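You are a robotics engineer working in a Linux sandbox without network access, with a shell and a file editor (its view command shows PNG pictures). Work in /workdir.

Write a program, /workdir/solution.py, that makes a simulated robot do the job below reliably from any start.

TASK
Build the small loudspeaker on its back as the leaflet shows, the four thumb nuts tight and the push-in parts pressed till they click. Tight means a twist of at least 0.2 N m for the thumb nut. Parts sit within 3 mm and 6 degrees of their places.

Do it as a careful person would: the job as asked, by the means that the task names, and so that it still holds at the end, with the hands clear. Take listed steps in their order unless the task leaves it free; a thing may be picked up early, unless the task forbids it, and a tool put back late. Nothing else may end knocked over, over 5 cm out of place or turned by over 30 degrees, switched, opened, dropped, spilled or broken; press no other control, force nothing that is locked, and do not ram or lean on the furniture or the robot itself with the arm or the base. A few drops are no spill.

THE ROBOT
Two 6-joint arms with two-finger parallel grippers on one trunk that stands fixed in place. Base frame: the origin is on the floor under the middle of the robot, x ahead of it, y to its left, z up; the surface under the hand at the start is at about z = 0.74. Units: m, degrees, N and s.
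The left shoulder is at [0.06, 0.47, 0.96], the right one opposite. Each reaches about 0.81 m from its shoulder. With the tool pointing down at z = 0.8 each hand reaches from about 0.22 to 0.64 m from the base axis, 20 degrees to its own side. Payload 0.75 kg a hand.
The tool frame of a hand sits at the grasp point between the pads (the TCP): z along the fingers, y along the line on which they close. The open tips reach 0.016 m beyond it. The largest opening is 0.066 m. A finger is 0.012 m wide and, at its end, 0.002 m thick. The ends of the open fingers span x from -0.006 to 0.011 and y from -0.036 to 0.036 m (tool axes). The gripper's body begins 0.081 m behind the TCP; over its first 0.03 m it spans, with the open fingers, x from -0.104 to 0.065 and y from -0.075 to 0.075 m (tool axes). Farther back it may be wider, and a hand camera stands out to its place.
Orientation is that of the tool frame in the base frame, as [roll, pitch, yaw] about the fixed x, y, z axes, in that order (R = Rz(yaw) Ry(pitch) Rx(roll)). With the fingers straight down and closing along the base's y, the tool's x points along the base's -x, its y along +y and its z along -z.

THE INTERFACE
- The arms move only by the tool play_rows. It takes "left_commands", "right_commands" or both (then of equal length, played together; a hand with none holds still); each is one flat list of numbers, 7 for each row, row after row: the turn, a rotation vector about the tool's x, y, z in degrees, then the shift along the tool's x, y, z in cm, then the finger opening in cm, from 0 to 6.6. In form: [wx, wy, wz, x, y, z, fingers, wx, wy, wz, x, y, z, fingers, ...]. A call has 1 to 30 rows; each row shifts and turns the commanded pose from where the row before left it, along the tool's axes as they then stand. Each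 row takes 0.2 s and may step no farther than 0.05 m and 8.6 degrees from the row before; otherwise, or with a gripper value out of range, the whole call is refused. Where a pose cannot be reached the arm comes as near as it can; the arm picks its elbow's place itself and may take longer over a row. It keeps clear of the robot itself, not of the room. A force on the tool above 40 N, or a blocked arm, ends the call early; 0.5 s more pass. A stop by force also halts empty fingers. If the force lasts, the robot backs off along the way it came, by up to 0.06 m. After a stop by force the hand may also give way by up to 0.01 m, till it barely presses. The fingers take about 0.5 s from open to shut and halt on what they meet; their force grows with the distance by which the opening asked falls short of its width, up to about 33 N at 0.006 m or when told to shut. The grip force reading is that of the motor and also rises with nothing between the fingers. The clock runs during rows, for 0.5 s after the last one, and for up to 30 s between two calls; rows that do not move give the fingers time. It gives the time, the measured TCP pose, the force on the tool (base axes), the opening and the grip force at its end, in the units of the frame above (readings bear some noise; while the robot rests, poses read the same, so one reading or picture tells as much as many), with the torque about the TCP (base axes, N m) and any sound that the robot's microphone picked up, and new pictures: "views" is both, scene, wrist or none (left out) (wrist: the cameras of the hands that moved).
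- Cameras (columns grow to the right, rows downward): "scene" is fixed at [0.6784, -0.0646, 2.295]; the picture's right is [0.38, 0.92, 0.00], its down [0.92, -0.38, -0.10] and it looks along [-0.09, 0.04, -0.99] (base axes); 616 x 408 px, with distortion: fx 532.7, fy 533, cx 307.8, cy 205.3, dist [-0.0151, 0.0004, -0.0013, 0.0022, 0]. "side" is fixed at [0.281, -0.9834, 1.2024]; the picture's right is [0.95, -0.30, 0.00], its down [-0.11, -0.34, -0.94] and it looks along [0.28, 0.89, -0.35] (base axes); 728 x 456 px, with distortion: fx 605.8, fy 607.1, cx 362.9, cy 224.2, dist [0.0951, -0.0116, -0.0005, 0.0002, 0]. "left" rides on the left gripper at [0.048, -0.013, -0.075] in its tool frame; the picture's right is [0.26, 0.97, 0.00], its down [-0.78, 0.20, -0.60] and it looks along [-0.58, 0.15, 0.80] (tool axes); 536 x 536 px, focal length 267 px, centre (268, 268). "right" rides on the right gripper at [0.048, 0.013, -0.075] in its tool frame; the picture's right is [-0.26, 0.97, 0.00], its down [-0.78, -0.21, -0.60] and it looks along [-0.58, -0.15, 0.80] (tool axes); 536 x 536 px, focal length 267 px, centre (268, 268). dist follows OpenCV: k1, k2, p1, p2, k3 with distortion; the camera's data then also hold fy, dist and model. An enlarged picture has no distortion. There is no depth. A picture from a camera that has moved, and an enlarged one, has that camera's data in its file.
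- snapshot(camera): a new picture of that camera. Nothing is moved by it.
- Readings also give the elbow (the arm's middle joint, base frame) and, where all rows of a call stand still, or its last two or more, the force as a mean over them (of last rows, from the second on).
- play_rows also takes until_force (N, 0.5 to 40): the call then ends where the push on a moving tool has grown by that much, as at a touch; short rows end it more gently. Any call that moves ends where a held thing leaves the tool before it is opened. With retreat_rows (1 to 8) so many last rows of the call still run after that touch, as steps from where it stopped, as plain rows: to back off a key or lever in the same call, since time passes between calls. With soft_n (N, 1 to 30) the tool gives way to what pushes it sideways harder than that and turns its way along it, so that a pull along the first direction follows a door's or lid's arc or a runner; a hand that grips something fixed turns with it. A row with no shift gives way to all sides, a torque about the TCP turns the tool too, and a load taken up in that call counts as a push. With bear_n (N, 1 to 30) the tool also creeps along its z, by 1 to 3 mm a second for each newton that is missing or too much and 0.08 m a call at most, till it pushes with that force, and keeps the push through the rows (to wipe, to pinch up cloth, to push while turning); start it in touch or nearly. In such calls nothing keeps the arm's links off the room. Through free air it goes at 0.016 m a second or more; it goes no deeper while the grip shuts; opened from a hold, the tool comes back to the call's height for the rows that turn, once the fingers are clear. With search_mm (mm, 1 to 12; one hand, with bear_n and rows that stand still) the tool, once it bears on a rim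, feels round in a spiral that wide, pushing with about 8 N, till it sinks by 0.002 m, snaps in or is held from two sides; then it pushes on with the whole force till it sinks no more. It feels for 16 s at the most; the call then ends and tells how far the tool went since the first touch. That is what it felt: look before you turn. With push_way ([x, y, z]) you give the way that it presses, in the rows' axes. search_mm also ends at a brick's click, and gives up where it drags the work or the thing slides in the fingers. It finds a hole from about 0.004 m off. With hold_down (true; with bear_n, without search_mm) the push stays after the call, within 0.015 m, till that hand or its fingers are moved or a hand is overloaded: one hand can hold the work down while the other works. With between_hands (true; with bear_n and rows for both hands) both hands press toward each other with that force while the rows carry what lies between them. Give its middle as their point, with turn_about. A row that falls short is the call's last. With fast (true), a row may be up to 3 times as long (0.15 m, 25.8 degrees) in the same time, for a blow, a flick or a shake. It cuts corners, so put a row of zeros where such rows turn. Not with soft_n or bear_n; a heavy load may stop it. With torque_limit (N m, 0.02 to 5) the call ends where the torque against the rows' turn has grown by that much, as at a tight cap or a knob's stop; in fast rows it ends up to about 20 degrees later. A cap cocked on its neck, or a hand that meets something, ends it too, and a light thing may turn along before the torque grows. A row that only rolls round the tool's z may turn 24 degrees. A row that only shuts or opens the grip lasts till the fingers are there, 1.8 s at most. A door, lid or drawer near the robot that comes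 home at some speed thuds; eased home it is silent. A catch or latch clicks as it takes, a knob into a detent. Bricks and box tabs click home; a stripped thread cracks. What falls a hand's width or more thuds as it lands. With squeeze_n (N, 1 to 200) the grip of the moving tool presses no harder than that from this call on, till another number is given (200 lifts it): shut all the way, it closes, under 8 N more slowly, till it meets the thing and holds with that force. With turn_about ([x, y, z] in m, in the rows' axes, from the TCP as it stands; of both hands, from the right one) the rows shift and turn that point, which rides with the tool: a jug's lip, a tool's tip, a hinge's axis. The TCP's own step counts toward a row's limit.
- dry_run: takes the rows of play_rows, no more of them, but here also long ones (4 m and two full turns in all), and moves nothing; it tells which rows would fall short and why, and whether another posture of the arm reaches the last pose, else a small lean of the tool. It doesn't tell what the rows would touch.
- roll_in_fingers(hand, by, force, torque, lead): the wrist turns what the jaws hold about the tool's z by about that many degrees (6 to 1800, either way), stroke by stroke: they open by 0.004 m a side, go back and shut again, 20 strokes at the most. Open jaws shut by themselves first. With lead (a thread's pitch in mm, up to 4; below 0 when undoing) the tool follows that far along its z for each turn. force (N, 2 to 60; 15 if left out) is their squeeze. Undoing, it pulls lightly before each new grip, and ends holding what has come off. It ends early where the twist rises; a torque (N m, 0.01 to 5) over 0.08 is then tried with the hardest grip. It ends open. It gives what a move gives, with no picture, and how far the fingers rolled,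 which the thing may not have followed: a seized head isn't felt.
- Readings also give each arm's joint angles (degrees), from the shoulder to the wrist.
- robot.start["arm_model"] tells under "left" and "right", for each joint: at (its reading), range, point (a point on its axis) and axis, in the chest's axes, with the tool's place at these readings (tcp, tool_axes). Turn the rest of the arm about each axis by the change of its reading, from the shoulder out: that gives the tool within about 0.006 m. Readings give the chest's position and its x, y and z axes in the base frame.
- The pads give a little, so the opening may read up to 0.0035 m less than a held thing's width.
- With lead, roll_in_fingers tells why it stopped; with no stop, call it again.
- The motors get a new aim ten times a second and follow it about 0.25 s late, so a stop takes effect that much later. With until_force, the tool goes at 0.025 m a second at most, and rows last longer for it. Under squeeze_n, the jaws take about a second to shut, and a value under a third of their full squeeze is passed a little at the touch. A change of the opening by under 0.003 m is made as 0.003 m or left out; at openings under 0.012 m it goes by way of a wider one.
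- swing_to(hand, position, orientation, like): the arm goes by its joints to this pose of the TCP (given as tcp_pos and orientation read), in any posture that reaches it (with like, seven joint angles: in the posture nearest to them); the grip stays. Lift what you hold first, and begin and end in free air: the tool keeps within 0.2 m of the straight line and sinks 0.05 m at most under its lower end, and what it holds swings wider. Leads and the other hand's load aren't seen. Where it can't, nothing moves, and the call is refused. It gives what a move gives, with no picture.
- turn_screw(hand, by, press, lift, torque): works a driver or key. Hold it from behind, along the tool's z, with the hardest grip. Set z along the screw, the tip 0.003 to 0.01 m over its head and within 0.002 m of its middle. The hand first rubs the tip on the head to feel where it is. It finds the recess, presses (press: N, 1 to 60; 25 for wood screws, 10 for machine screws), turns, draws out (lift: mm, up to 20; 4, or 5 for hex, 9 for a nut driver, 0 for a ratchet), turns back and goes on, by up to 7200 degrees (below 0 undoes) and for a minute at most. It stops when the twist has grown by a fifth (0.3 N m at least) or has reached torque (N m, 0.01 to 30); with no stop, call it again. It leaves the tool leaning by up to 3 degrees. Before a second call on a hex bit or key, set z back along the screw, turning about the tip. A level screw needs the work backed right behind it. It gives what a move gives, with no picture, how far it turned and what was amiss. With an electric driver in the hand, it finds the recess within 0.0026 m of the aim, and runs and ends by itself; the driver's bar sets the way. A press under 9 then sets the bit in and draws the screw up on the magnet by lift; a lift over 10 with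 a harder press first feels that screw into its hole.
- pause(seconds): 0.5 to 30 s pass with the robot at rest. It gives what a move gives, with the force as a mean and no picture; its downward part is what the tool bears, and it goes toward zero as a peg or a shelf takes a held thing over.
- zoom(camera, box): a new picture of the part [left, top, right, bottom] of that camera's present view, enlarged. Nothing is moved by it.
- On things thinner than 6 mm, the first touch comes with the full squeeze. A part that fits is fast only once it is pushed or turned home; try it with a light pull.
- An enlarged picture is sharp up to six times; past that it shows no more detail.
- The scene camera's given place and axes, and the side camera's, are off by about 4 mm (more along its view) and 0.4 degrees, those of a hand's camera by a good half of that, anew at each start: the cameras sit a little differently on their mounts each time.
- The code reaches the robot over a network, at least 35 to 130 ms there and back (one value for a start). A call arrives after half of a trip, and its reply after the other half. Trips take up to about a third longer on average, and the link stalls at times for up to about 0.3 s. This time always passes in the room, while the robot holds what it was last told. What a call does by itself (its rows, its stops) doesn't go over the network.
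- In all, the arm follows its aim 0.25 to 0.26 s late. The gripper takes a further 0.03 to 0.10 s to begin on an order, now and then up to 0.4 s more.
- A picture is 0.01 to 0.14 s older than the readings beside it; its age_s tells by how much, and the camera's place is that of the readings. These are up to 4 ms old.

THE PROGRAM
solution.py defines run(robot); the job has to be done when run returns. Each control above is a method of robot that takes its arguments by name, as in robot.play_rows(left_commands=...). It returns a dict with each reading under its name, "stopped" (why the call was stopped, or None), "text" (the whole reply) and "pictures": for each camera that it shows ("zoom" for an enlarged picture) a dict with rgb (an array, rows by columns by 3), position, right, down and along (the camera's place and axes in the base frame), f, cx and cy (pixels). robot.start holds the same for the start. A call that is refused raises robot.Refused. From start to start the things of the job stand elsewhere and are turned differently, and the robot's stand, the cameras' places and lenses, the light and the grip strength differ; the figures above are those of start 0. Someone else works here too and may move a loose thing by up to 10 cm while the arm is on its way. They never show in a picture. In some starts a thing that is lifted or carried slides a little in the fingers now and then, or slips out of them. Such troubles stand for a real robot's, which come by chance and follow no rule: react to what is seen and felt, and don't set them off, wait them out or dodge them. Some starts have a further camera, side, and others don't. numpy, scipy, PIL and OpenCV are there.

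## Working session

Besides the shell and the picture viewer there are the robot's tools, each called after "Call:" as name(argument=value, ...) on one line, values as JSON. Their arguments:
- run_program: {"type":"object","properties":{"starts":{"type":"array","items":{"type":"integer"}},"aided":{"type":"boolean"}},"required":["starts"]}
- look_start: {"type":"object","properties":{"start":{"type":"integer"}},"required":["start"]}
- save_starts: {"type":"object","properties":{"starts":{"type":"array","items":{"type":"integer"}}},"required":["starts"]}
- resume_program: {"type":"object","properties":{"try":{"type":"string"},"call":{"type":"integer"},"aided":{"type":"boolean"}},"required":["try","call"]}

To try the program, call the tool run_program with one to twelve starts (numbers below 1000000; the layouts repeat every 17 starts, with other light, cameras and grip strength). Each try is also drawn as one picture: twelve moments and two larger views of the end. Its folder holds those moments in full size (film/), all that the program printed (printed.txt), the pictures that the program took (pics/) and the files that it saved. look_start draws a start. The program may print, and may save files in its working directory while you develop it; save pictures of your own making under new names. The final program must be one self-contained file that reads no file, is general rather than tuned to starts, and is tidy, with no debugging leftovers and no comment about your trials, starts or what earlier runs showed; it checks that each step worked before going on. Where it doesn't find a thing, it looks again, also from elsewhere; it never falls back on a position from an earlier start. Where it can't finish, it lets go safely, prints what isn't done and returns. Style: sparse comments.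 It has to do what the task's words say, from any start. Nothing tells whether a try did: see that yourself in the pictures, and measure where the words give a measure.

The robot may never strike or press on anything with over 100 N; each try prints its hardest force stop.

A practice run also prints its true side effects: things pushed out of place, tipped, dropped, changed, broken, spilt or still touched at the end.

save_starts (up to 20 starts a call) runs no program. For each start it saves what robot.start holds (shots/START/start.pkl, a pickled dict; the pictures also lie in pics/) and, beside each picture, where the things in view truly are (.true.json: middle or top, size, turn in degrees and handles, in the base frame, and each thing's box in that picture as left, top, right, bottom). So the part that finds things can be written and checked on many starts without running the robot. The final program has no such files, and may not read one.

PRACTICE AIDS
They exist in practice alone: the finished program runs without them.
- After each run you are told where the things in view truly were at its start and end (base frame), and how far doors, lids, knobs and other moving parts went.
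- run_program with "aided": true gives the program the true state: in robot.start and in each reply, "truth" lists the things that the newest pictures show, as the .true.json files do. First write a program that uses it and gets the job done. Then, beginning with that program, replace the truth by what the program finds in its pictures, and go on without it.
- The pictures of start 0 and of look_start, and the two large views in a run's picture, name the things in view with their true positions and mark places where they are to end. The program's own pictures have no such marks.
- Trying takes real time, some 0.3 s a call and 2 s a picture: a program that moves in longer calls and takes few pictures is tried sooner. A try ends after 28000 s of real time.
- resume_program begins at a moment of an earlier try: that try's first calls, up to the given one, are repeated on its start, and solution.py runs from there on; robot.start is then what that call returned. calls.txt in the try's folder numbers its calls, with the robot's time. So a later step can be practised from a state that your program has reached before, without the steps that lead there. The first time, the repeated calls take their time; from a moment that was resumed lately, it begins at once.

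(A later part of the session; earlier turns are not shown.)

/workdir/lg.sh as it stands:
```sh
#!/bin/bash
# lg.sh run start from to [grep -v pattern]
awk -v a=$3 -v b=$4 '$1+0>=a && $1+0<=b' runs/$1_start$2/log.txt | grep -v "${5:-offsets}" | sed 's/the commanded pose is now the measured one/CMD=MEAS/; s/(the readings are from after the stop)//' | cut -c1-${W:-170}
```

```bash
cd /workdir && cat src/c_parts.py src/g_plan.py
```

```text
WOOD, PLY, WALNUT, SLATE = (185, 140, 85), (175, 132, 80), (85, 58, 48), (72, 70, 75)
STEEL, BRASS, SHADED, COPPER, RED = (215, 210, 200), (205, 145, 25), (90, 62, 20), (150, 70, 25), (185, 52, 38)
GREEN, YELLOW, WHITE, FOAM = (55, 110, 62), (220, 170, 45), (225, 208, 185), (165, 150, 132)
BLACK, DARK, CONE, ALLOY, MIRROR = (55, 51, 49), (22, 20, 17), (138, 143, 124), (190, 182, 170), (170, 135, 88)
CORNERS = list(itertools.product((-1, 1), repeat=2))
STUDS = [(114 * i, 64 * j) for i, j in CORNERS]
RIM, FACE = 72, 84


def cabinet_shape():
    s = Shape().box((0, 0), (237, 137), (0, 10.3), PLY)
    for k in (-1, 1):
        s.box((0, 74.2 * k), (260, 11.6), (0, RIM), WALNUT).box((124.2 * k, 0), (11.6, 136.8), (0, RIM), WALNUT)
        s.box((28.5 * k - 50, 0), (3.5, 98.5), (10.3, 15.8), PLY)
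    for k in (-1, 0, 1):
        s.box((-50, 47.5 * k), (53.5, 3.5), (10.3, 15.8), PLY)
    for i, j in CORNERS:
        s.box((111.4 * i, 61.4 * j), (14, 14), (10.3, 71.6), PLY)
        s.lathe((114 * i, 64 * j), (2.4, 71.6, STEEL), (2.4, 90, STEEL), (0, 91, None))
        s.lathe((72 + 28 * i, 19.3 * j), (4.5, 10.3, WHITE), (4.5, 17, WHITE), (0, 17, None))
        if j < 0:
            s.lathe((72 + 28 * i, -19.3), (2.2, 17, WHITE), (2.2, 24.4, WHITE), (0, 24.4, None))
    return s


def covered_shape():
    """The cabinet as it looks under the baffle: of one colour with the baffle's sides, and dark within."""
    s = Shape().box((0, 0), (260, 160), (0, RIM - 0.1), SLATE).box((0, 0), (236, 136), (RIM - 1, RIM), DARK)
    for stud in STUDS:
        s.lathe(stud, (2.4, 71.6, STEEL), (2.4, 90, STEEL), (0, 91, None))
    return s


SHAPES = {
    "cabinet": cabinet_shape(),
    "covered": covered_shape(),
    "baffle": Shape()
    .box((0, 0), (260, 160), (0, 12), SLATE,
         [(x, y, 3.6) for x, y in STUDS] + [(-50, 0, 45.1), (58, 0, 18.7), (30, 50, 13.5), (30, -50, 13.5)])
    .lathe((108, 0), (4.8, 12, STEEL), (4.8, 14.2, STEEL), (2.4, 14.2, STEEL), (2.4, 24, STEEL), (0, 24, None)),
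    "board": Shape()
    .box((0, 0), (72, 55), (0, 2.5), GREEN, [(28, -19, 3), (-28, -19, 3)])
    .box((27, 9), (7.9, 24), (2.5, 9.4), WHITE)
    .lathe((-27, 12), (5.4, 2.5, YELLOW), (5.4, 14.3, YELLOW), (0, 14.3, None))
    .lathe((0, 0), (16, 2.5, BLACK), (16, 4.7, BLACK), (14.7, 4.7, COPPER), (14.7, 23, BLACK), (16, 23, BLACK),
           (16, 25, BLACK), (0, 25, None)),
    "block": Shape().box((0, 0), (49.4, 40.4), (0, 23.7), FOAM),
    "nut": Shape().lathe((0, 0), (3.25, 0, BRASS), (9, 0, SHADED), (9, 4.5, BRASS), (13.05, 4.5, BRASS),
                         (12.8, 14, BRASS), (3.25, 14, BLACK), (3.25, 0, None)),
    "woofer": Shape().lathe((0, 0), (30, 0, BLACK), (30, 14, BLACK), (44, 44.5, BLACK), (54, 44.5, BLACK),
                            (54, 48.5, BLACK), (41, 48.5, DARK), (34.1, 46.3, CONE), (10.8, 40, COPPER),
                            (10.8, 61, COPPER), (7, 68, COPPER), (0, 71, None)),
    "tweeter": Shape().lathe((0, 0), (18.2, 0, MIRROR), (18.2, 30, ALLOY), (24.7, 30, ALLOY), (24.7, 30.5, ALLOY),
                             (22.5, 32, ALLOY), (10.6, 27, BLACK), (0, 28.7, None)),
    "vent": Shape().lathe((0, 0), (10, 0, RED), (11.9, 0, RED), (13.1, 1.8, RED), (13.1, 42.3, RED), (17, 42.3, RED),
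                          (17, 51.4, RED), (13.9, 51.4, (90, 20, 12)), (10, 0, None)),
    "knob": Shape().lathe((0, 0), (8.6, 0, (95, 78, 60)), (7.9, 10.9, WHITE), (7.6, 19, WHITE), (0, 19, None)),
}


def fingers_shape(gap, whole=True):
    s = Shape()
    for k in (-1, 1):
        tip, middle, knee, root = ((z, xs, k * (gap / 2 / MM + np.array(ys))) for z, xs, ys in FINGER)
        s.wedge(tip, middle)
        if whole:
            s.wedge(middle, knee).wedge(knee, root)
    return s


FINGER = [(15.2, (-1, 8.6), (0, 2.3)), (-20, (-13.6, 15.8), (3.4, 17.3)), (-44, (-22, 24), (5.3, 29)),
          (-81, (-25, 29), (7, 33))]
GLOSSY = ("block", "nut", "tweeter", "knob")
CLOUDS = {kind: np.vstack([shape.outline(EZ, lambda _: 0.015)[0], np.reshape(shape.lines, (-1, 3))])
          for kind, shape in SHAPES.items()}
BODY = np.array([p for xs, ys, zs in [((-25, 0, 30), range(-75, 76, 15), (-81,)),
                                      ((45, 65), (-25, -8, 8, 25), (-66, -85, -105)),
                                      ((-45, -65, -88, -110), (-24, 0, 24), (-100, -125))]
                 for p in itertools.product(xs, ys, zs)]) * MM
FINGER_CLOUD = fingers_shape(0).outline(EZ, lambda _: 0.009)[0]


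def hand_cloud(gap):
    return np.vstack([BODY, FINGER_CLOUD + np.sign(FINGER_CLOUD[:, 1:2] + 1e-9) * EY * gap / 2])


class Grip:
    """Where the pads meet a part (mm) and the heading along which they close (None: any; AXIAL: along z).

    A grip with a penalty serves only to move the part nearer, not to fit it. At full stretch the fingers may
    lean (degrees), come in askew (degrees) and stop short of the point (mm).
    """

    def __init__(self, point, heading, width, squeeze=200, penalty=0.0, spare=20, lean=53, skews=(), short=4):
        self.point, self.heading, self.width = np.array(point) * MM, heading, width * MM
        self.opening, self.squeeze, self.penalty = min(width + spare, 66) * MM, squeeze, penalty
        self.lean, self.skews, self.short = lean * DEG, np.radians([0, *skews, *(-a for a in skews)]), short * MM


AXIAL = "axial"
PAD, TIP = np.array([3, 0, 8.5]) * MM, np.array([3, 0, 15.2]) * MM
GRIPS = {
    "cabinet": [*(Grip((x, 74.2 * k, 56), 90, 11.6, spare=26, lean=30) for x in (-70, 0, 70) for k in (-1, 1)),
                *(Grip((124.2 * k, 0, 56), 0, 11.6, spare=26, lean=30) for k in (-1, 1))],
    "board": [*(Grip((0, 0, 16), heading, 29.4) for heading in (90, 70, 110)), Grip((0, 0, 24), None, 32, 25, 0.7)],
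    "block": [Grip((0, 0, 18.5), 0, 49.4, 20, skews=(14,), short=10),
              Grip((0, 0, 15), 90, 40.4, 20, 0.1, spare=26, skews=(18, 34), short=12)],
    "baffle": [Grip((17.2, 0, 7), 0, 44.2, spare=16, lean=21),
               *(Grip((3.3, 33.3 * k, 7), 32 * k, 35.8, 200, 1, spare=12, lean=21) for k in (-1, 1)),
               *(Grip((-50, 62.5 * k, 7), 90, 35, 200, 2) for k in (-1, 1)),
               *(Grip((30, 71.7 * k, 7), 90, 16.5, 200, 2.2, spare=12, lean=29) for k in (-1, 1)),
               Grip((103.4, 0, 7), 0, 53.3, 200, 2.4, lean=36), Grip((-112.5, 0, 7), 0, 35, 200, 2.6)],
    "nut": [Grip((0, 0, 10), None, 26, 25), Grip((0, 0, 15), None, 26, 25, 3, spare=10, lean=10)],
    "woofer": [Grip((0, 0, 53), None, 21.6)],
    "tweeter": [Grip((0, 0, 30), None, 50)],
    "vent": [Grip((0, 0, 51), None, 34)],
    "knob": [Grip((0, 0, 14), None, 16.2)],
}
GRIPS_LYING = {
    "vent": [Grip((0, 0, 47), None, 34), Grip((0, 0, 27), None, 26.2, 25, 1.5, skews=(22, 36)),
             Grip((0, 0, 25.7), AXIAL, 51.4, 25, 2)],
    "nut": [Grip((0, 0, 10.5), None, 25, skews=(15,)), Grip((0, 0, 7), AXIAL, 14, 25, 1, skews=(15,)),
            Grip((0, 0, 3), None, 25, 25, 3, spare=10, lean=10)],
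    "tweeter": [Grip((0, 0, 26), None, 49.4), Grip((0, 0, 11), None, 36.4, 200, 1, skews=(18,))],
    "knob": [Grip((0, 0, 10), None, 16.2, skews=(22,)), Grip((0, 0, 9.5), AXIAL, 19, 25, 1, skews=(18,))],
}
# Degrees by which a part that has fallen over lies tipped, and the colour by which it is seen on other things.
TIPPED = {"nut": [90, 180], "knob": [88, 180], "tweeter": [77, 180], "vent": [85, 180]}
TINT = {"board": GREEN, "block": FOAM, "nut": (235, 195, 70), "tweeter": ALLOY, "woofer": CONE, "vent": RED, "knob": WHITE}
# In the leaflet's order: where each part's foot goes, in the cabinet's frame (mm).
SEATS = [("board", (72, 0, 17)), ("block", (-50, -23.75, 10.3)), ("block", (-50, 23.75, 10.3)),
         ("baffle", (0, 0, RIM)), *(("nut", (*STUDS[k], FACE)) for k in (0, 3, 1, 2)),
         ("tweeter", (58, 0, FACE - 21.5)), ("woofer", (-50, 0, FACE - 44.5)),
         ("vent", (30, -50, FACE - 42.3)), ("vent", (30, 50, FACE - 42.3)), ("knob", (108, 0, FACE + 2.2))]
# Height of each part's foot when it first meets the work (mm).
FIRST_TOUCH = {"board": 24.4, "block": 15.8, "baffle": 91, "nut": 91, "tweeter": FACE, "woofer": FACE - 36,
               "vent": FACE, "knob": RIM + 24}
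WEIGHT = {"baffle": 3.7, "woofer": 7.0}
# The parts that click in: height of the face that the fingertips may press on, and their opening for it (mm).
PUSH_IN = {"board": (25, 0), "tweeter": (31.5, 42), "woofer": (70, 0), "vent": (51.4, 28.5), "knob": (19, 0)}
# Degrees by which a part is turned to and fro to find its seat.
TWIST = {"board": 4, "block": 4, "baffle": 1.5}
# Degrees by which a seated part may seem to lean.
SLANT = {"board": 3.5, "block": 4.5, "baffle": 2.8}
# The wrist's range for a stroke on a nut, how far a nut surely runs free and how far in all (degrees).
STROKE, FREE_RUN, THREAD = 157, 1800, 2180


class Part:
    """A part and its pose; one that is in or on the cabinet also has a seat, its pose in the cabinet's frame."""

    def __init__(self, kind, T, seat=None):
        self.kind, self.pose, self.shape, self.cloud = kind, T, SHAPES[kind], CLOUDS[kind]
        self.seat, self.fitted, self.visited = seat, False, []

    @property
    def place(self):
        return self.pose[:3, 3]

    @property
    def upright(self):
        return self.pose[2, 2] > 0.7

    @property
    def inverted(self):
        return self.pose[2, 2] < -0.7

    @property
    def middle(self):
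        return apply(self.pose, self.cloud.mean(0))

    @property
    def round(self):
        return not self.shape.boxes

    @property
    def slant(self):
        return SLANT.get(self.kind, 9) * DEG

    @property
    def footprint(self):
        return outline_of(apply(self.pose, self.cloud))

    def begun(self, seat):
        """Whether it is the baffle on its studs, a nut on its stud or a push-in part in its hole."""
        if self.seat is None or self.kind == "block":
            return False
        miss, rim = self.miss(self.seat, pose(seat)), FIRST_TOUCH[self.kind] * MM - seat[2]
        height = rim + 0.002 if self.kind == "nut" else rim - 0.002 if self.kind in PUSH_IN else 0.002
        return norm(miss[:2]) < 0.003 and miss[2] < height and norm(miss[3:5]) < 1.2 * self.slant

    def miss(self, T, place):
        """How far a pose is off a place, at the part's top, which is seen best."""
        top = pose(EZ * GRIPS[self.kind][0].point[2])
        return offset(T @ top, place @ top)


# ---------------------------------------------------------------- planning

ROOM = np.array([[0.21, -0.52], [0.68, 0.56]])
CELL = 0.004
TILTS = np.radians([0, -10, 10, -20, 20, -28, 28, -35, 35, -41, 41, -47, 47, -52, 52])
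REGRASP = 1.6
GYRATION = 0.085  # the mean lever of the table's friction on the cabinet


class Grasp:
    """An arm, a grip, and the tool's pose in the part's frame before and after the fingers shut."""

    def __init__(self, arm, grip, taking, tool, tilt, cost):
        self.arm, self.grip, self.taking, self.tool, self.tilt, self.cost = arm, grip, taking, tool, tilt, cost


def cheapest(options, surcharge, tries=400, slack=0.0):
    """Of (cost, option) pairs the best, or one within slack of it, with a surcharge that is slow to work out."""
    best = (np.inf, None)
    for cost, option in sorted(options, key=lambda o: o[0])[:tries]:
        if cost + slack >= best[0]:
            break
        best = min(best, (cost + surcharge(option), option), key=lambda o: o[0])
    return best


def glide(start, goal, share):
    """The cabinet's pose on its way over the table, clear of the robot's stand."""
    step = offset(goal, start) * share
    T = nudged(start, step * (1, 1, 0, 0, 0, 1))
    return shifted(T, EX * max(0, STAND[0] + 0.02 - apply(T, CLOUDS["cabinet"])[:, 0].min()))


def rests(part, grasps):
    """How a part may be set down at the origin: as it lies, or turned up by a quarter at the most."""
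    R = part.pose[:3, :3]
    ups = [EZ] if part.upright else [EZ, R[2]]
    if part.inverted:
        sides = [-unit(g.tool[:3, 2] * (1, 1, 0)) for g in grasps if abs(g.tilt) > 33 * DEG]
        ups = np.unique(np.round([-EZ, *sides], 3), axis=0)
    turned = [pose(R=turn_onto(R @ up, EZ) @ R) for up in ups]
    return [shifted(T, EZ * (TABLE - apply(T, part.cloud)[:, 2].min())) for T in turned]


def cramped(cabinet):
    """Whether the cabinet is so near the robot's stand that the baffle might come down on that."""
    return cabinet.footprint[:, 0].min() < STAND[0] + 0.003


class Bench:
    """What lies where, and how the hands can get at it."""

    def __init__(self, arms):
        self.arms, self.parts, self.reserved = arms, [], []
        self.clutter, self.unseen = np.zeros((0, 2)), None

    def of_kind(self, kind):
        return [p for p in self.parts if p.kind == kind]

    def loose(self, kind=None):
        return [p for p in self.parts if not p.fitted and p.kind != "cabinet" and kind in (None, p.kind)]

    def missing(self, kind):
        return max(0, STOCK[kind][0] - len(self.of_kind(kind)))

    def others(self, view, *skip):
        """The bodies that may hide the first of these parts."""
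        box = view.project(apply(skip[0].pose, skip[0].cloud))[0]
        seen = [(p, view.project(apply(p.pose, p.cloud))[0]) for p in self.parts if p not in skip]
        return [(p.shape, p.pose) for p, uv in seen if (uv.min(0) < box.max(0)).all() and (uv.max(0) > box.min(0)).all()]

    def clearance(self, X, skip):
        room = [0.06, np.maximum(X[:, 0] - STAND[0], X[:, 2] - STAND[1]).min()]
        for part in self.parts:
            near = X[np.linalg.norm(X - part.place, axis=1) < np.linalg.norm(part.cloud, axis=1).max() + 0.06]
            if part not in skip and len(near):
                room.append(part.shape.distance(apply(inv(part.pose), near)))
        return min(room)

    def crowding(self, T, opening, skip, least=0.002):
        X = apply(T, hand_cloud(opening))
        room = min(self.clearance(X, skip), X[:len(BODY), 2].min() - TABLE - 0.006)
        cost = (max(0, 0.016 - room) / 0.01) ** 2 + (max(0, 0.007 - room) / 0.003) ** 2
        return np.inf if room < least else cost + max(0, X[:, 1].max() - 0.61) * 30

    def grasps(self, part, arms):
        """All grasps within the arms' range, with a cost that leaves out how crowded they are."""
        found, axis, lying = [], part.pose[:3, 2], not (part.upright or part.inverted)
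        up, across = EZ if lying else axis * np.sign(axis[2]), unit(np.cross(EZ, axis))
        floor = TABLE if part.seat is None else apply(part.pose, part.cloud)[:, 2].min() + 0.001
        for grip in GRIPS[part.kind] if part.upright else GRIPS_LYING.get(part.kind, ()):
            if lying:
                lines = [np.cross(across, EZ) if grip.heading == AXIAL else across]
            else:
                headings = {None: range(0, 180, 15), AXIAL: []}.get(grip.heading, [grip.heading])
                lines = [part.pose[:3, :3] @ level(a * DEG) for a in headings]
            point = apply(part.pose, grip.point)
            for line, sign, tilt in itertools.product(lines, (-1, 1), TILTS[np.abs(TILTS) <= grip.lean]):
                y, z = sign * line, turn(line * tilt) @ -up
                R = np.c_[np.cross(y, z), y, z]
                T = pose(point - R @ PAD, R)
                T = shifted(T, EZ * max(0, floor + 0.002 - apply(T, FINGER_CLOUD)[:, 2].min()))
                for arm, twist in itertools.product(arms, grip.skews):
                    for short in (0, grip.short) if abs(tilt) > 40 * DEG else (0,):
                        tool = shifted(T, -short * level(bearing(z)))
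                        taking = pose(point, turn(EZ * twist)) @ shifted(tool, -point)
                        cost = arm.strain(taking, WEIGHT.get(part.kind, 0)) + abs(tilt) + grip.penalty + 3 * abs(twist)
                        if cost < np.inf:
                            found.append(Grasp(arm, grip, inv(part.pose) @ taking, inv(part.pose) @ tool, tilt,
                                               cost + 2.5 * (short > 0)))
        return found

    def grasp_crowding(self, part, grasp, least):
        return self.crowding(part.pose @ grasp.taking, grasp.grip.opening, [part], least)

    def varied_grasps(self, part):
        """The best few grasps for each arm and tilt."""
        every, chosen = sorted(self.grasps(part, self.arms), key=lambda g: g.cost), []
        for arm, tilt in itertools.product(self.arms, set(np.abs(TILTS))):
            nested = part.seat is not None and tilt == 0  # the fingertips may have to touch what it has fallen on
            alike = [g for g in every if g.arm is arm and abs(g.tilt) == tilt][:96 if nested else 24]
            for grasp in alike:
                grasp.cost += self.grasp_crowding(part, grasp, -0.008 if nested else 0.002)
            chosen += sorted((g for g in alike if g.cost < np.inf), key=lambda g: g.cost)[:4]
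        return chosen

    def seat_for(self, part, grasp, work, seat):
        """The cost of seating a part with this grasp, and its pose in the cabinet's frame."""
        def options():
            yaws = np.arange(0, 360, 15) if part.round else (0, 180) if part.kind == "block" else (0,)
            if part.kind == "nut":
                yaws = [grasp.arm.joints(work @ pose(seat) @ grasp.tool)[5] / DEG + STROKE - 5]
            for yaw in yaws:
                S = pose(seat, turn(EZ * yaw * DEG))
                T = work @ S @ grasp.tool
                outward = (S @ grasp.tool)[:2, 0] @ seat[:2] / 0.1
                high = shifted(T, EZ * (FIRST_TOUCH[part.kind] * MM - seat[2] + 0.008))
                yield grasp.arm.strain(high) + 0.4 * (1.3 - outward), S

        skip = [part, *self.of_kind("baffle")]
        return cheapest(options(), lambda S: min(2, 0.3 * self.crowding(work @ S @ grasp.tool, grasp.grip.opening, skip)))

    def direct(self, part, work, seat):
        """A grasp with which an arm can both take the part and seat it, or None; less choosy after each move."""
        if not part.upright:
            return None
        least, lean = 0.002 if part.visited or part.seat is not None else 0.006, 0.4 * (len(part.visited) > 2)
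        grasps = self.grasps(part, self.fitters(part.kind, work, seat))
        options = [(g.cost, g) for g in grasps if g.grip.penalty == 0 and abs(g.tilt) <= lean * (part.kind == "baffle")]
        return cheapest(options, lambda g: self.grasp_crowding(part, g, least) + self.seat_for(part, g, work, seat)[0])[1]

    def fitters(self, kind, work, seat):
        reach = {arm: arm.radius(apply(work, seat + GRIPS[kind][0].point)) for arm in self.arms}
        return [arm for arm in self.arms if reach[arm] < max(0.578, min(reach.values()) + 1e-6)]

    def free_room(self, skip):
        """Gives a function that tells how far points on the table are from the nearest thing but these."""
        def cells(p):
            return np.round((p[..., :2] - ROOM[0] + 0.1) / CELL).astype(np.int32)

        free = np.ones(cells(ROOM[1] + 0.1)[::-1], np.uint8)
        for part in self.parts:
            if part not in skip:
                corners = cells(part.footprint)
                cv2.fillConvexPoly(free, corners, 0)
                cv2.polylines(free, [corners], True, 0, 9 if part.kind == "cabinet" else 1)
        at = cells(self.clutter)
        at = at[((at >= 0) & (at < free.shape[::-1])).all(1)]
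        free[at[:, 1], at[:, 0]] = 0
        if self.unseen is not None and skip[0].kind != "baffle":
            cv2.fillConvexPoly(free, cells(self.unseen), 0)
        for area in self.reserved:
            cv2.fillConvexPoly(free, cells(area), 0)
            cv2.polylines(free, [cells(area)], True, 0, 9)
        distance = cv2.distanceTransform(free, cv2.DIST_L2, 5) * CELL

        def room(p):
            at = np.clip(cells(p), 0, np.array(free.shape[::-1]) - 1)
            inside = ((p[..., :2] > ROOM[0]) & (p[..., :2] < ROOM[1])).all(-1)
            return distance[at[..., 1], at[..., 0]] * inside

        return room

    def work_left(self, p, axis, fitters):
        """How much more handling a part needs that rests at p with its axis pointing this way."""
        def fetch(r):
            near = (np.clip(r - 0.51, 0, None) / 0.07) ** 2 + (np.clip(0.33 - r, 0, None) / 0.05) ** 2
            return np.where(r < 0.565, near, REGRASP * (1 + (r > 0.67)) + 6 * (r - 0.5))

        if axis[2] > 0.9:
            return np.min([fetch(arm.radius(p)) for arm in fitters], axis=0)
        standing_up = [fetch(arm.radius(p + 0.17 * axis)) + 0.5 * REGRASP * (arm not in fitters)
                       + (unit((arm.shoulder - p)[..., :2]) @ axis[:2]) ** 2 for arm in self.arms]
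        return REGRASP * (1 + 2 * (axis[2] < -0.7)) + np.min(standing_up, axis=0)

    def relay(self, part, fitters):
        """A grasp and a resting pose on the table from which the part is easier to fit; None if there is none.

        The baffle may be given a place that has to be cleared first.
        """
        movable = [p for p in self.loose() if part.kind == "baffle" and p is not part]
        grasps, room, bare = self.varied_grasps(part), self.free_room([part]), self.free_room([part, *movable])
        spots = np.array([(x, y, 0) for x in np.arange(0.23, 0.66, 0.015) for y in np.arange(-0.5, 0.55, 0.015)])
        options, now = [], self.work_left(part.place, part.pose[:3, 2], fitters)
        for rest, yaw in itertools.product(rests(part, grasps), np.radians(np.arange(0, 360, 20))):
            rest = flat_pose(0, 0, 0, yaw) @ rest
            rim = outline_of(apply(rest, part.cloud))
            rim = np.vstack([rim * k + np.roll(rim, 1, axis=0) * (1 - k) for k in np.arange(0, 1, 0.06)])
            footprint = np.unique(np.round(np.vstack([rim * k for k in (1, 0.7, 0.4, 0.1)]) / CELL), axis=0) * CELL
            gap = room(spots[:, None, :2] + footprint).min(1)
            covered = sum((np.abs((p.place - spots) @ rest[:3, :2]) < part.cloud[:, :2].max(0) + p.cloud[:, :2].max() + 0.016)
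                          .all(1) for p in movable) * (gap <= 0.012)
            if movable:
                gap = np.where(covered, bare(spots[:, None, :2] + footprint).min(1), gap)
            left = self.work_left(spots, rest[:3, 2], fitters)
            tried = sum(np.linalg.norm((spots - p)[:, :2], axis=1) < 0.04 for p in part.visited)
            cost = (np.where(gap > 0.012, (np.clip(0.045 - gap, 0, None) / 0.03) ** 2, np.inf) + REGRASP * covered + tried
                    + left + 1.5 * (left > REGRASP) + 5 * (left > max(now - 1, 0.8))
                    + np.linalg.norm((spots - part.place)[:, :2], axis=1))
            for grasp in grasps:
                T = rest @ grasp.tool
                wrist = spots + T[:3, 3] - WRIST * T[:3, 2] - grasp.arm.shoulder
                far = np.linalg.norm(wrist, axis=1)
                total = cost + np.where((far < 0.594) & (far > 0.3), (np.clip(far - 0.56, 0, None) / 0.05) ** 2, np.inf)
                level_fingers = abs(T[2, 1]) < 0.1 or not part.inverted
                if T[2, 2] < -0.55 and level_fingers and apply(T, BODY)[:, 2].min() > TABLE + 0.006:
                    for k in np.argsort(total)[:24:3]:
                        options.append((total[k] + grasp.cost, (grasp, shifted(rest, spots[k]))))

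        def next_grasp(rest):
            moved = Part(part.kind, rest)
            if moved.upright:
                last = self.work_left(moved.place, EZ, fitters) < REGRASP
                useful = [g for g in self.grasps(moved, fitters if last else self.arms) if g.grip.penalty == last * g.tilt == 0]
            else:
                useful = [g for g in self.grasps(moved, self.arms) if g.tool[2, 2] < (0.83 if moved.inverted else -0.55)]
            crowding = cheapest([(g.cost, g) for g in useful],
                                lambda g: self.crowding(rest @ g.taking, g.grip.opening, [part]), 12)[0]
            return min(3, 0.3 * crowding)

        def surcharge(option):
            grasp, rest = option
            cost = grasp.arm.strain(rest @ grasp.tool, WEIGHT.get(part.kind, 0))
            if cost < np.inf:
                cost += self.crowding(rest @ grasp.tool, grasp.grip.opening, [part])
            if cost < np.inf:
                key = rest.round(3).tobytes()
                onward[key] = onward[key] if key in onward else next_grasp(rest)
                cost += onward[key]
            return cost

        onward = {}
        return cheapest(options, surcharge, 1500, 0.35)[1]

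    def site(self, cabinet, inertia):
        """Where the cabinet should stand so that the hands reach all its seats from straight above."""
        def reach_cost(arm, p):
            r = arm.radius(p)
            return np.inf if r > 0.572 else (max(0, r - 0.53) / 0.05) ** 2

        owners = {kind: [min(self.arms, key=lambda arm: arm.radius(p.place)) for p in self.loose(kind)] for kind in GRIPS}

        def fitting_cost(T):
            total = 0
            for kind, seat in SEATS:
                handover = 5 * REGRASP if kind == "baffle" else REGRASP
                point = apply(T, np.array(seat) * MM + GRIPS[kind][0].point)
                total += min(reach_cost(arm, point) + handover * np.mean([o is not arm for o in owners[kind]] or [0])
                             for arm in self.arms)
            return total

        staying = 30 * max(0, cabinet.place[0] - STAND[0] - 0.11) + 20 * cramped(cabinet) - inertia
        options = [(fitting_cost(cabinet.pose) + staying, cabinet.pose)]
        for yaw, y in itertools.product(np.radians([90, 270]), np.arange(-0.2, 0.2, 0.01)):
            T = flat_pose(0, y, TABLE, yaw)
            T = shifted(T, EX * (STAND[0] + 0.025 - apply(T, cabinet.cloud)[:, 0].min()))
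            options.append((fitting_cost(T) + 1.5 * abs(offset(T, cabinet.pose)[5]), T))

        def surcharge(T):
            return sum(10 if p.kind == "baffle" else 0.7 * REGRASP for p in self.in_the_way(self.swept(cabinet, T)))

        return cheapest(options, surcharge)[1]

    def swept(self, cabinet, goal):
        way = [apply(glide(cabinet.pose, goal, k), cabinet.cloud) for k in np.linspace(0, 1, 7)]
        return outline_of(np.vstack([*way, apply(goal, cabinet.cloud * (1.09, 1.15, 1))]))

    def in_the_way(self, area):
        return [part for part in self.loose()
                if max(cv2.pointPolygonTest(area, p.tolist(), True) for p in part.footprint) > -0.012]

    def haul(self, cabinet, goal):
        """The grasp on a wall that takes the cabinet farthest toward its site, and the poses on that way."""
        way = [glide(cabinet.pose, goal, k) for k in np.linspace(0, 1, 11)]
        (dx, dy, *_, angle), options = offset(goal, cabinet.pose), []
        for grasp in self.grasps(cabinet, self.arms):
            strains = list(itertools.takewhile(np.isfinite, (grasp.arm.strain(T @ grasp.tool) for T in way)))
            x, y, _ = way[5][:3, :3] @ grasp.grip.point
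            wrench = abs(GYRATION ** 2 * angle - x * dy + y * dx) / norm([dx, dy, GYRATION * angle])
            if len(strains) > 1:
                cost = grasp.cost + 1.5 * max(strains) + 0.6 * (len(way) - len(strains)) + 6 * wrench
                options.append((cost, (grasp, way[:len(strains)])))
        return cheapest(options, lambda o: max(self.crowding(T @ o[0].tool, 0.03, [cabinet]) for T in o[1][::2]))[1]
```

```bash
cd /workdir && ls runs/037_start141/survey_*; W=150 ./lg.sh 037 141 216 228 "offsets\|descend\|rise\| call \|swing\|tumbled" | grep -i "block\|board" | head -30; cat xd.py; python3 -c "
import cv2,glob
a=cv2.imread('runs/037_start141/survey_227.png'); print(a.shape)
cv2.imwrite('/tmp/m.png',a[100:780,150:950])"
```

```text
runs/037_start141/survey_10.png
runs/037_start141/survey_175.png
runs/037_start141/survey_227.png
runs/037_start141/survey_243.png
runs/037_start141/survey_262.png
runs/037_start141/survey_326.png
runs/037_start141/survey_36.png
runs/037_start141/survey_413.png
runs/037_start141/survey_459.png
runs/037_start141/survey_616.png
runs/037_start141/survey_69.png
runs/037_start141/survey_722.png
runs/037_start141/survey_768.png
227 cand block [0.737 0.277] [np.float64(0.91)]
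227 cand block [ 0.747 -0.105] [np.float64(0.83)]
227 cand block [0.583 0.282] [np.float64(0.85)]
227 fit 67 block q 0.57 n 72 [5.2 -0.9 -11.5] [-3.9 -2.7 -0.7]
227 FALLEN block 0.412 0.573 [ 0.278 -0.027  0.793] [ 0.283 -0.027  0.782] [-0.046  0.069  0.997]
227 fit 68 block q 0.53 n 56 [-4.0 12.9 -10.7] [3.8 -3.0 -88.7]
227 FALLEN block 0.317 0.53 [0.737 0.26  0.752] [0.733 0.272 0.741] [-0.076 -0.01   0.997]
227 fit 69 block q 0.64 n 72 [-8.4 -12.0 -12.2] [-3.9 3.9 179.6]
227 FALLEN block 0.313 0.639 [0.295 0.009 0.771] [ 0.287 -0.003  0.759] [-0.043  0.044  0.998]
228 LANDED block [0.581, 0.289, 0.752] 88.0 0 [0.74, 0.764]
228 INSTALL block left [ 0.283 -0.027  0.782]
# practice only: lets parts fall on the way, to exercise the recovery
CAP[0] = 2000
DROPPED = set(); RNG = [None]
travel0, survey0, check0, persist0 = Job.travel, Job.survey, Job.check_seated, Job.persist
def travel(self, arm, T, above=0.06):
    part = arm.load
    if RNG[0] is None: RNG[0] = np.random.default_rng(int(abs(self.robot.start['left_tcp_pos'][0]) * 1e5))
    rng = RNG[0]
    if part and part.kind != 'cabinet' and self.done not in DROPPED and rng.random() < {'baffle': 0.2, 'woofer': 0.4, 'vent': 0.5}.get(part.kind, 0.7):
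        DROPPED.add(self.done)
        swing0, u = arm.swing, rng.choice([0.1, 0.2, 0.3, 0.5, 0.7, 1.0])
        tip = part.kind in ('nut', 'knob', 'tweeter', 'block') and rng.random() < 0.35
        def swing(end, lead=np.zeros(6)):
            del arm.swing
            q = inverse(arm.side, arm.pose) * (1 - u) + inverse(arm.side, end) * u
            G = forward(arm.side, q)[0]
            if tip: G = arm.drawn_in(pose(G[:3, 3] + EZ * 0.02, turn(np.cross(level(bearing(G[:3, 3] - arm.shoulder)), EZ) * 30 * DEG) @ G[:3, :3]))
            swing0(G, lead)
            log('INJECT', part.kind, u, tip, (arm.pose @ arm.hold)[:3, 3])
            arm.set_fingers(min(0.066, arm.gap + 0.014)); arm.set_fingers(0)
        arm.swing = swing
    travel0(self, arm, T, above)
def survey(self, kinds=STOCK):
    survey0(self, kinds)
    lost = [a.lost for a in self.arms if a.lost]
    if lost:
        self.robot.snapshot(camera='scene')
        for t in self.robot.truth:
            if KIND.get(t['name']) == lost[0].kind and norm((t['centre'] - lost[0].place)[:2]) < 0.2: log('LANDED', lost[0].kind, t['centre'], t['yaw'], t['tilt'], t['foot_top_z'])
def tighten(self, arm, seat):
    arm.set_fingers(0.04); arm.rise(0.035)
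def check_seated(self, arm, part, S):
    if part.kind != 'nut': return check0(self, arm, part, S)
    part.seat = shifted(S, EZ * 0.005); part.pose = self.cabinet.pose @ part.seat; part.fitted = True
def persist(self, step, *args, tries=4):
    try: persist0(self, step, *args, tries=tries)
    except Trouble as t:
        if step.__name__ != 'install' or args[0] == 'baffle': raise
        log('GAVE UP', args[0], t); print('gave up', args[0], CALLS[0])
        self.clear_hands()
        for a in self.arms: a.lost = None
        self.bench.parts = [p for p in self.bench.parts if p.fitted or p.seat is None]
        if args[0] in ('nut', 'block', 'vent'): self.bench.parts.append(Part(args[0], pose((0.1, 0, 0.3)))); self.bench.parts[-1].fitted = True
        self.upset.pop(args[0], None); self.surveyed = False
Job.travel, Job.survey, Job.tighten, Job.check_seated, Job.persist = travel, survey, tighten, check_seated, persist
(780, 1480, 3)
```

View /tmp/m.png

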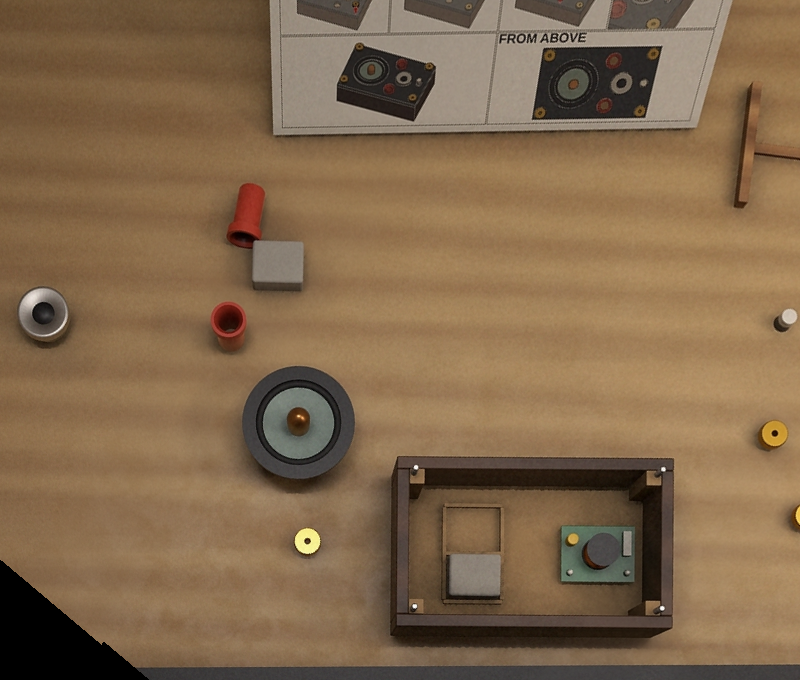

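```bash
cd /workdir && cat t54.py; cat dev.py | head -70; cat t_survey.py | head -50; W=170 ./lg.sh 037 138 426 480 "offsets\|cand\|descend\|rise\|found\|tumbled" | head -70
```

```text
"""find_fallen and seat search on saved pictures"""
exec(open('/workdir/crop.py').read().split("if __name__")[0])
import sys,types
m=sys.modules['sol']=types.ModuleType('sol')
for k,v in list(globals().items()):
    if isinstance(v,type): setattr(m,k,v)
def loadjob(f):
    job=pickle.load(open(f,'rb')); attach(job,None); return job
log=lambda *a:print(*[np.round(x,3) if isinstance(x,(float,np.ndarray)) else x for x in a])
np.set_printoptions(precision=3)
if __name__=='__main__':
  ims=[]
  for d,ck,cs,kind,place in (('runs/036_start124',715,(677,630),'nut',(.434,.27,.85)),('runs/036_start115',731,(502,550),'tweeter',(.3,.02,.85))):
    job=loadjob(f'{d}/ck_{ck}.pkl')
    for c in cs:
        v,F=survey_view(d,c); s=Survey(v); t=time.time()
        r=s.find_fallen(kind,[place,job.cabinet.place],job.bench.parts,np.zeros(3)); print('time',time.time()-t)
        ims.append(cv2.resize(np.uint8(np.clip(v.rgb[::2,::2,::-1]*.5+s.gain[:v.rgb[::2].shape[0],:,None]*(0,0,400),0,255))[150:,150:550],(400,240)))
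        for p in r: ims.append(draw(v,[(p.shape,p.pose,job.bench.others(v,p))],5,400))
  v,F=getfit('runs/036_start115',486,0); sh=SHAPES['tweeter']; A=both(F['tool'][:3,:3])
  for sink in (0,.003,.005,.008):
    f=v.find(sh,shifted(F['prior'],-EZ*sink),A@spread(4,.8,4,3,8,3)@A.T,[(SHAPES[k],T) for k,T in F['others']]); print(sink,f.quality,mmdeg(offset(f.pose,F['prior'])))
  sheet(ims,4)
import pickle,json,glob,os,sys,time
for f in sorted(glob.glob('/workdir/src/[a-z]_*.py')): exec(open(f).read())
np.set_printoptions(precision=2, suppress=True, linewidth=200)
KIND={'speaker cabinet':'cabinet','damping block':'block','speaker baffle':'baffle','crossover board':'board','thumb nut':'nut','woofer':'woofer','tweeter':'tweeter','bass vent':'vent','level knob':'knob'}
def loadpic(f):
    p=json.load(open(f[:-3]+'json')); p['rgb']=cv2.imread(f)[:,:,::-1].copy(); return p
def truepose(t):
    k=KIND[t['name']]; c=np.array(t['centre'])
    if k=='vent' and t['tilt']>45:
        R=turn(EZ*(t['yaw']+180)*DEG)@turn(EY*t['tilt']*DEG); return pose(c-R[:,2]*.0255,R)
    return flat_pose(c[0],c[1],c[2]-t['size'][2]/2 if k=='baffle' else t['foot_top_z'][0],t['yaw']*DEG)
def draw(v,items,scale=1,crop=None):
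    im=cv2.resize(v.rgb.astype(np.uint8)[:,:,::-1],None,fx=scale,fy=scale,interpolation=cv2.INTER_CUBIC).copy()
    U=[]
    for shape,T,others in items:
        P,n,st=v.edges(shape,T,others)
        if len(P)==0: continue
        uv=v.project(apply(T,P))[0]; pl,di=v.candidates(uv,n,st,3,.7); ok=((np.abs(pl)<1.2)*di).max(1)>.2
        U.append((uv+.5)*scale)
        for u,o in zip((uv+.5)*scale-.5,ok): cv2.circle(im,tuple(int(x) for x in u*16),14,(0,255,0) if o else (255,0,255),-1,cv2.LINE_AA,4)
    if crop and not U: return cv2.resize(im,(crop,crop))
    if crop and U:
        U=np.vstack(U); c=(U.min(0)+U.max(0))/2; w=np.ptp(U,axis=0).max()*.6+10
        s=crop/2/w; im=cv2.warpAffine(im,np.array([[s,0,crop/2-s*c[0]],[0,s,crop/2-s*c[1]]]),(crop,crop),flags=cv2.INTER_AREA)
    return im
def sheet(ims,cols,out='/tmp/m.png'):
    h=max(i.shape[0] for i in ims); w=max(i.shape[1] for i in ims)
    M=np.zeros(((len(ims)+cols-1)//cols*h,cols*w,3),np.uint8)
    for k,i in enumerate(ims): r,c=divmod(k,cols); M[r*h:r*h+i.shape[0],c*w:c*w+i.shape[1]]=i
    cv2.imwrite(out,M)
def tcp(r,h): return pose(r[h+'_tcp_pos'],Rotation.from_euler('xyz',r[h+'_orientation'],degrees=True).as_matrix())
def run_views(d):
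    """yield (index, camera name, picture, last reading)"""
    L=pickle.load(open(d+'/log.pkl','rb')); fs=sorted(glob.glob(d+'/pics/*.png')); last=L[0][2]
    J={f:json.load(open(f[:-3]+'json')) for f in fs}
    for i,(n,kw,r) in enumerate(L):
        if 'left_tcp_pos' in r: last=r
        for c,p in r['pictures'].items():
            for f in fs:
                if f.endswith(c+'.png') and np.allclose(J[f]['position'],p['position']) and J[f]['cx']==p['cx'] and J[f]['age_s']==p['age_s']:
                    yield i,kw.get('camera',c),f,last,L[0][2]; break
from scipy.spatial import cKDTree
def bundle(kind,views,poses,cov,iters=(5,5,4,3,2,2),fixed=(),priors=None):
    par=dict(PAR[kind]); keys=[k for k in par if k not in fixed]; par0=dict(par); priors=priors or list(poses)
    for reach in iters:
        s=make(kind,par); S=[make(kind,{**par,k:par[k]+1e-3}) for k in keys]
        Hs=np.eye(len(keys))*.05; gs=np.array([par0[k]-par[k] for k in keys])*.05; Q=[]
        for i,v in enumerate(views):
            F=v.fit(s,priors[i],cov,start=poses[i],reach=4); T=poses[i]=F.pose; Q.append(F.quality)
            P,n,st=v.edges(s,T)
            if len(P)<8: continue
            X=apply(T,P); pl,di=v.candidates(v.project(X)[0],n,st,int(reach*v.zoom+1),.7*v.zoom**.5)
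            vote=di/(1+(pl/(reach*.5*v.zoom))**2)**2; k=vote.argmax(1); rows=np.arange(len(P)); miss=pl[rows,k]; w=vote[rows,k]
            J=v.jacobian(X,T[:3,3],n); eye=apply(inv(T),v.camera[:3,3]); pit=lambda p:4.0*norm(p-eye)/v.f
            idx=cKDTree(s.outline(eye,pit)[0]).query(P)[1]; N0=len(s.outline(eye,pit)[0])
            K=[]
            for s2 in S:
                O=s2.outline(eye,pit)[0]; dP=(O[idx] if len(O)==N0 else O[cKDTree(O).query(P)[1]])-P
                dP[np.linalg.norm(dP,axis=1)>5e-6]=0
                K.append(((dP/1e-3)@T[:3,:3].T*J[:,:3]).sum(1))
            K=np.array(K).T; A=(J.T*w)@J+np.linalg.inv(cov); B=(J.T*w)@K; Ai=np.linalg.inv(A)
            Hs+=(K.T*w)@K-B.T@Ai@B; gs+=K.T@(w*miss)-B.T@Ai@(J.T@(w*miss))
        d=np.linalg.solve(Hs,gs)
        for k,x in zip(keys,d): par[k]+=np.clip(x,-2,2)
    print(kind,'q',round(np.mean(Q),2),', '.join(f'{k}={par[k]:.2f}' for k in par))
    return par
View.zoom=1
def rect(v,T,z,x0,x1,y0,y1,k=5,grid=10):
    X,Y=np.meshgrid(np.arange(x0,x1,1/k),np.arange(y1,y0,-1/k))
    uv=v.project(apply(T,np.stack([X,Y,0*X+z],-1)*MM))[0].astype(np.float32)
exec(open('/workdir/dev.py').read())
from multiprocessing import Pool
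cv2.setNumThreads(1)
log_fit=lambda *a:None
def load(d):
    m=pickle.load(open(d+'/mosaic.pkl','rb'))
    return View(dict(rgb=cv2.imread(d+'/mosaic.png')[:,:,::-1],f=m['f'],cx=m['centre'][0]+.5,cy=m['centre'][1]+.5),m['camera']),m['truth']
def one(d):
    LOG.clear(); t0=time.process_time(); v,truth=load(d); s=Survey(v); out=[d[-2:]]; ims=[]; shift=np.zeros(2)
    for kind,(n,tilts) in {'cabinet':(1,[0]),**STOCK}.items():
        P=s.find(kind,n,tilts,0.005*(kind=='baffle')); TT=[truepose(t) for t in truth if KIND.get(t['name'])==kind]
        worth=[l.split()[-1] for l in LOG if 'found '+kind in l]
        for p,w in zip(P,worth):
            T=min(TT,key=lambda T:norm(T[:2,3]-p.place[:2])); e=(p.place-T[:3,3])[:2]*1000
            if kind=='cabinet': shift=e
            ax=2 if kind=='vent' else 0
            a=0 if p.round and p.upright else wrap(bearing(p.pose[:3,ax])-bearing(T[:3,ax]),np.pi if kind=='block' else 2*np.pi)/DEG
            bad=norm(e-shift)>14 or abs(a)>6
            out.append(f'{kind[:3]} {w}'+(f' BAD{p.place[:2]}{norm(e-shift):.0f}mm,{a:.0f}d' if bad else ''))
        if len(P)<len(TT): out.append(f'MISS {kind}')
    im=v.rgb[:,:,::-1].astype(np.uint8).copy(); c=s.clutter(); u=np.int32(v.project(np.c_[c,0*c[:,0]+TABLE])[0])
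    for p in u: cv2.circle(im,tuple(p),2,(255,0,255),-1)
    cv2.imwrite(d+'/clutter.png',im)
    open(d+'/survey.txt','w').write('\n'.join(LOG))
    return ' '.join(out)+f' {time.process_time()-t0:.0f}s'
if __name__=='__main__':
    ds=sorted(glob.glob('runs/019*')+glob.glob('runs/020*')); ds=[d for d in ds if len(sys.argv)<2 or d[-2:] in sys.argv[1:]]
    for l in Pool(2).imap(one,ds): print(l)
426 call l 623.3 [403.3   7.7 872.9] 24.2 [10.2, -11.9, -3.8] -0.16 -88.3 stops so far: 1, the hardest at 40 N
426 swing [-3.9 2.1 -26.7] [2.4 1.9 -0.2] lead -0.0 r 0.577
426 INJECT nut 0.3 True [0.407 0.004 0.854]
427 call l 624.3 [403.4   7.6 873.9] 38.3 [10.1, -11.2, -3.4] -0.15 -89.6 stops so far: 1, the hardest at 40 N
428 call l 625.4 [403.9   8.7 873.5] 0.0 [7.0, -8.5, -4.0] -0.03 -89.0 stops so far: 1, the hardest at 40 N
428 TROUBLE the nut slipped out of the fingers ['  File "solution.py", line 732, in set_fingers', '    self.send([STILL], squeeze_n=squeeze)', '    ~~~~~~~~~^^^^^^^^^^^^^
429 call l 626.2 [403.8   8.7 873.7] 12.1 [7.1, -8.0, -4.6] -0.07 -88.8 stops so far: 1, the hardest at 40 N
430 call l 627.3 [403.7   8.3 912. ] 12.1 [-0.9, 1.0, -7.2] 0.11 -84.2 stops so far: 1, the hardest at 40 N
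431 call l 629.2 [ 56.3 173.7 996.2] 12.1 [1.7, -9.8, 1.4] 0.0 -1.0 stops so far: 1, the hardest at 40 N
431 swing [0.9 -4.7 4.8] [-1.0 0.2 -0.2] lead -5.6 r 0.29
439 fit 133 baffle q 0.95 n 447 [0.4 0.4 0.6] [-0.2 -0.0 0.4]
439 fit 134 nut q 1.0 n 29 [-2.9 13.3 -7.3] [0.8 -0.1 -5.1]
439 FALLEN nut 0.098 1.0 [ 0.369 -0.058  0.85 ] [ 0.366 -0.044  0.843] [-0.003 -0.013  1.   ]
440 LANDED nut [0.368, -0.051, 0.836] -76.0 0 [0.829, 0.843]
440 LANDED nut [0.388, 0.133, 0.752] 103.0 90 [0.735, 0.77]
440 RELAY nut left tilt -10.0 pen 0.0 [ 0.366 -0.044  0.843] [-0.003 -0.013  1.   ] [0.455 0.145 0.74 ] [-0. -0.  1.]
441 call l 647.7 [ 55.8 177.3 995.8] 46.0 [0.1, -1.2, -2.5] 0.02 -0.5 stops so far: 1, the hardest at 40 N
442 call l 650.0 [362.  -46.9 919.2] 46.0 [-13.4, 22.2, -4.3] -0.01 9.2 stops so far: 1, the hardest at 40 N
442 swing [-2.9 1.3 -9.2] [1.0 0.5 -0.4] lead -0.0 r 0.6
443 call l 652.2 [364.  -47.3 891.4] 46.0 [7.7, -12.9, 2.6] -0.01 9.3 stops so far: 1, the hardest at 40 N
444 fit 135 nut q 0.91 n 47 [1.9 -4.3 -12.1] [-0.6 2.2 -0.0]
444 fit 136 nut q 0.93 n 71 [-1.1 -1.9 -11.3] [-0.5 1.4 9.1]
444 TRUTH nut [0.368, -0.051, 0.836] -76.0 0 [0.829, 0.843]
445 call l 655.5 [368.6 -53.7 862.2] 46.0 [2.8, -4.4, 4.5] -0.03 8.7 stops so far: 1, the hardest at 40 N
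446 call l 658.0 [368.1 -52.2 850.4] 46.0 [2.5, -2.9, 3.4] -0.06 8.8 stops so far: 1, the hardest at 40 N
447 call l 659.5 [367.2 -51.2 846.8] 24.2 [-10.2, 18.5, 0.0] -0.01 8.9 stops so far: 1, the hardest at 40 N
447 GRIP nut gap 24.2 width 26.0
448 call l 660.9 [364.3 -46.3 860.3] 24.2 [0.1, -0.2, -16.3] -0.01 8.9 stops so far: 1, the hardest at 40 N
449 call l 661.7 [365.4 -48.2 882.5] 24.2 [-1.4, 2.9, -15.3] 0.0 8.9 stops so far: 1, the hardest at 40 N
450 fit 137 nut q 0.72 n 94 [-0.7 0.3 -0.1] [-1.5 -1.6 0.0]
450 fit 138 nut q 0.95 n 92 [0.4 -0.9 -1.0] [-6.0 -4.9 0.1]
450 SLID [0.4 -0.9 -1.0] [-6.0 -4.9 0.1]
450 hold nut [ 1.8 -0.3 15.1] [-0.034  0.002 -0.999]
451 call l 662.9 [364.7 -46.6 885. ] 24.2 [-3.7, 7.1, -13.6] -0.01 8.9 stops so far: 1, the hardest at 40 N
452 call l 664.3 [377.1 -25.1 870.7] 24.2 [-15.1, 23.1, -8.1] 0.03 27.3 stops so far: 2, the hardest at 40 N stopped (left hand): the force on the tool passed its limit a
452 SWING STOPPED
453 call l 665.6 [375.7 -26.9 891.3] 24.2 [1.8, -4.4, -17.4] 0.04 26.7 stops so far: 2, the hardest at 40 N
454 call l 666.9 [378.7 -23.4 886.5] 24.2 [-8.1, 14.5, -6.7] 0.08 29.5 stops so far: 3, the hardest at 40 N stopped in row 3 (left hand): the force on the tool passed its
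454 TROUBLE the left arm was stopped ['  File "solution.py", line 747, in swing', '    self.creep(goal)', '    ~~~~~~~~~~^^^^^^', '  File "solution.py", line 765, in cree
455 call l 668.0 [376.1 -20.2 868.7] 24.2 [3.2, -5.7, -1.8] 0.0 29.5 stops so far: 4, the hardest at 40 N stopped in row 3 (left hand): the force on the tool passed its l
455 GAVE UP nut the left arm was stopped
456 call l 669.3 [375.1 -19.1 900. ] 24.2 [-1.3, 2.6, -15.1] 0.04 29.5 stops so far: 4, the hardest at 40 N
457 call l 670.4 [355.4 -28.2 892.1] 24.2 [-13.7, 23.4, -9.9] 0.1 9.0 stops so far: 4, the hardest at 40 N
457 swing [0.4 3.5 -15.5] [1.7 0.8 0.7] lead -0.0 r 0.581
458 fit 139 nut q 0.64 n 87 [-0.5 0.5 -0.5] [-0.3 -0.4 -0.0]
458 fit 140 nut q 0.89 n 85 [0.9 -0.9 -1.7] [-8.3 -6.1 0.1]
458 SLID [0.9 -0.9 -1.7] [-8.3 -6.1 0.1]
458 hold nut [ 0.5 -0.2 16.8] [ 0.145  0.016 -0.989]
459 call l 672.9 [367.1 -48.7 851.6] 24.2 [3.5, -1.6, 3.1] -0.03 8.5 stops so far: 4, the hardest at 40 N
460 call l 673.8 [366.3 -50.4 851.7] 46.2 [-3.1, 5.1, -0.8] -0.04 8.5 stops so far: 4, the hardest at 40 N
461 call l 675.0 [366.2 -50.6 883. ] 46.2 [-1.9, 2.0, -6.8] -0.02 8.6 stops so far: 4, the hardest at 40 N
461 CHECKPOINT nut
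461 INSTALL nut right [ 0.369 -0.047  0.831]
462 call r 676.1 [  59.  -182.8  996.6] 46.2 [0.7, -1.6, -1.5] 0.01 4.8 stops so far: 4, the hardest at 40 N
463 call l 677.1 [366.2 -50.3 891.7] 46.2 [-1.4, 2.2, -7.1] 0.0 8.6 stops so far: 4, the hardest at 40 N
464 call l 679.4 [ 56.5 175.6 995.9] 46.2 [1.3, -11.7, 2.7] 0.03 -0.3 stops so far: 4, the hardest at 40 N
464 swing [1.1 -2.8 4.5] [-0.4 -0.0 0.4] lead -5.6 r 0.29
465 call r 681.3 [369.  -50.2 909.5] 46.2 [-12.2, -15.7, -2.9] -0.06 -12.1 stops so far: 4, the hardest at 40 N
465 swing [-2.3 -2.1 -7.0] [-0.9 0.4 0.2] lead -0.0 r 0.527
466 call r 683.2 [371.1 -47.8 889.5] 46.2 [1.7, 3.5, 5.0] -0.03 -12.3 stops so far: 4, the hardest at 40 N
467 fit 141 nut q 0.97 n 33 [-1.6 -0.2 -0.6] [-0.0 -0.0 0.1]
467 TRUTH nut [0.368, -0.048, 0.836] -73.0 0 [0.829, 0.843]
468 call r 685.5 [370.2 -48.6 850.3] 46.2 [2.8, 3.4, 4.5] -0.02 -12.2 stops so far: 4, the hardest at 40 N
469 call r 687.1 [369.8 -48.3 849.3] 26.0 [1.8, 3.3, 7.5] 0.05 -12.3 stops so far: 4, the hardest at 40 N
469 GRIP nut gap 26.0 width 26.0
470 call r 688.2 [364.9 -51.8 858.9] 26.0 [3.2, 6.1, -19.7] 0.03 -12.2 stops so far: 4, the hardest at 40 N
471 call r 689.2 [365.5 -50.2 875.1] 26.0 [6.2, 9.4, -20.2] 0.03 -12.0 stops so far: 4, the hardest at 40 N
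472 fit 142 nut q 0.81 n 93 [0.2 0.6 -1.2] [-0.7 -0.1 0.1]
472 hold nut [ 2.3 -0.1 17.9] [-0.013  0.01  -1.   ]
473 call r 690.5 [362.7 -52.5 878. ] 26.0 [-3.6, -2.1, -15.0] -0.04 -12.1 stops so far: 4, the hardest at 40 N
```

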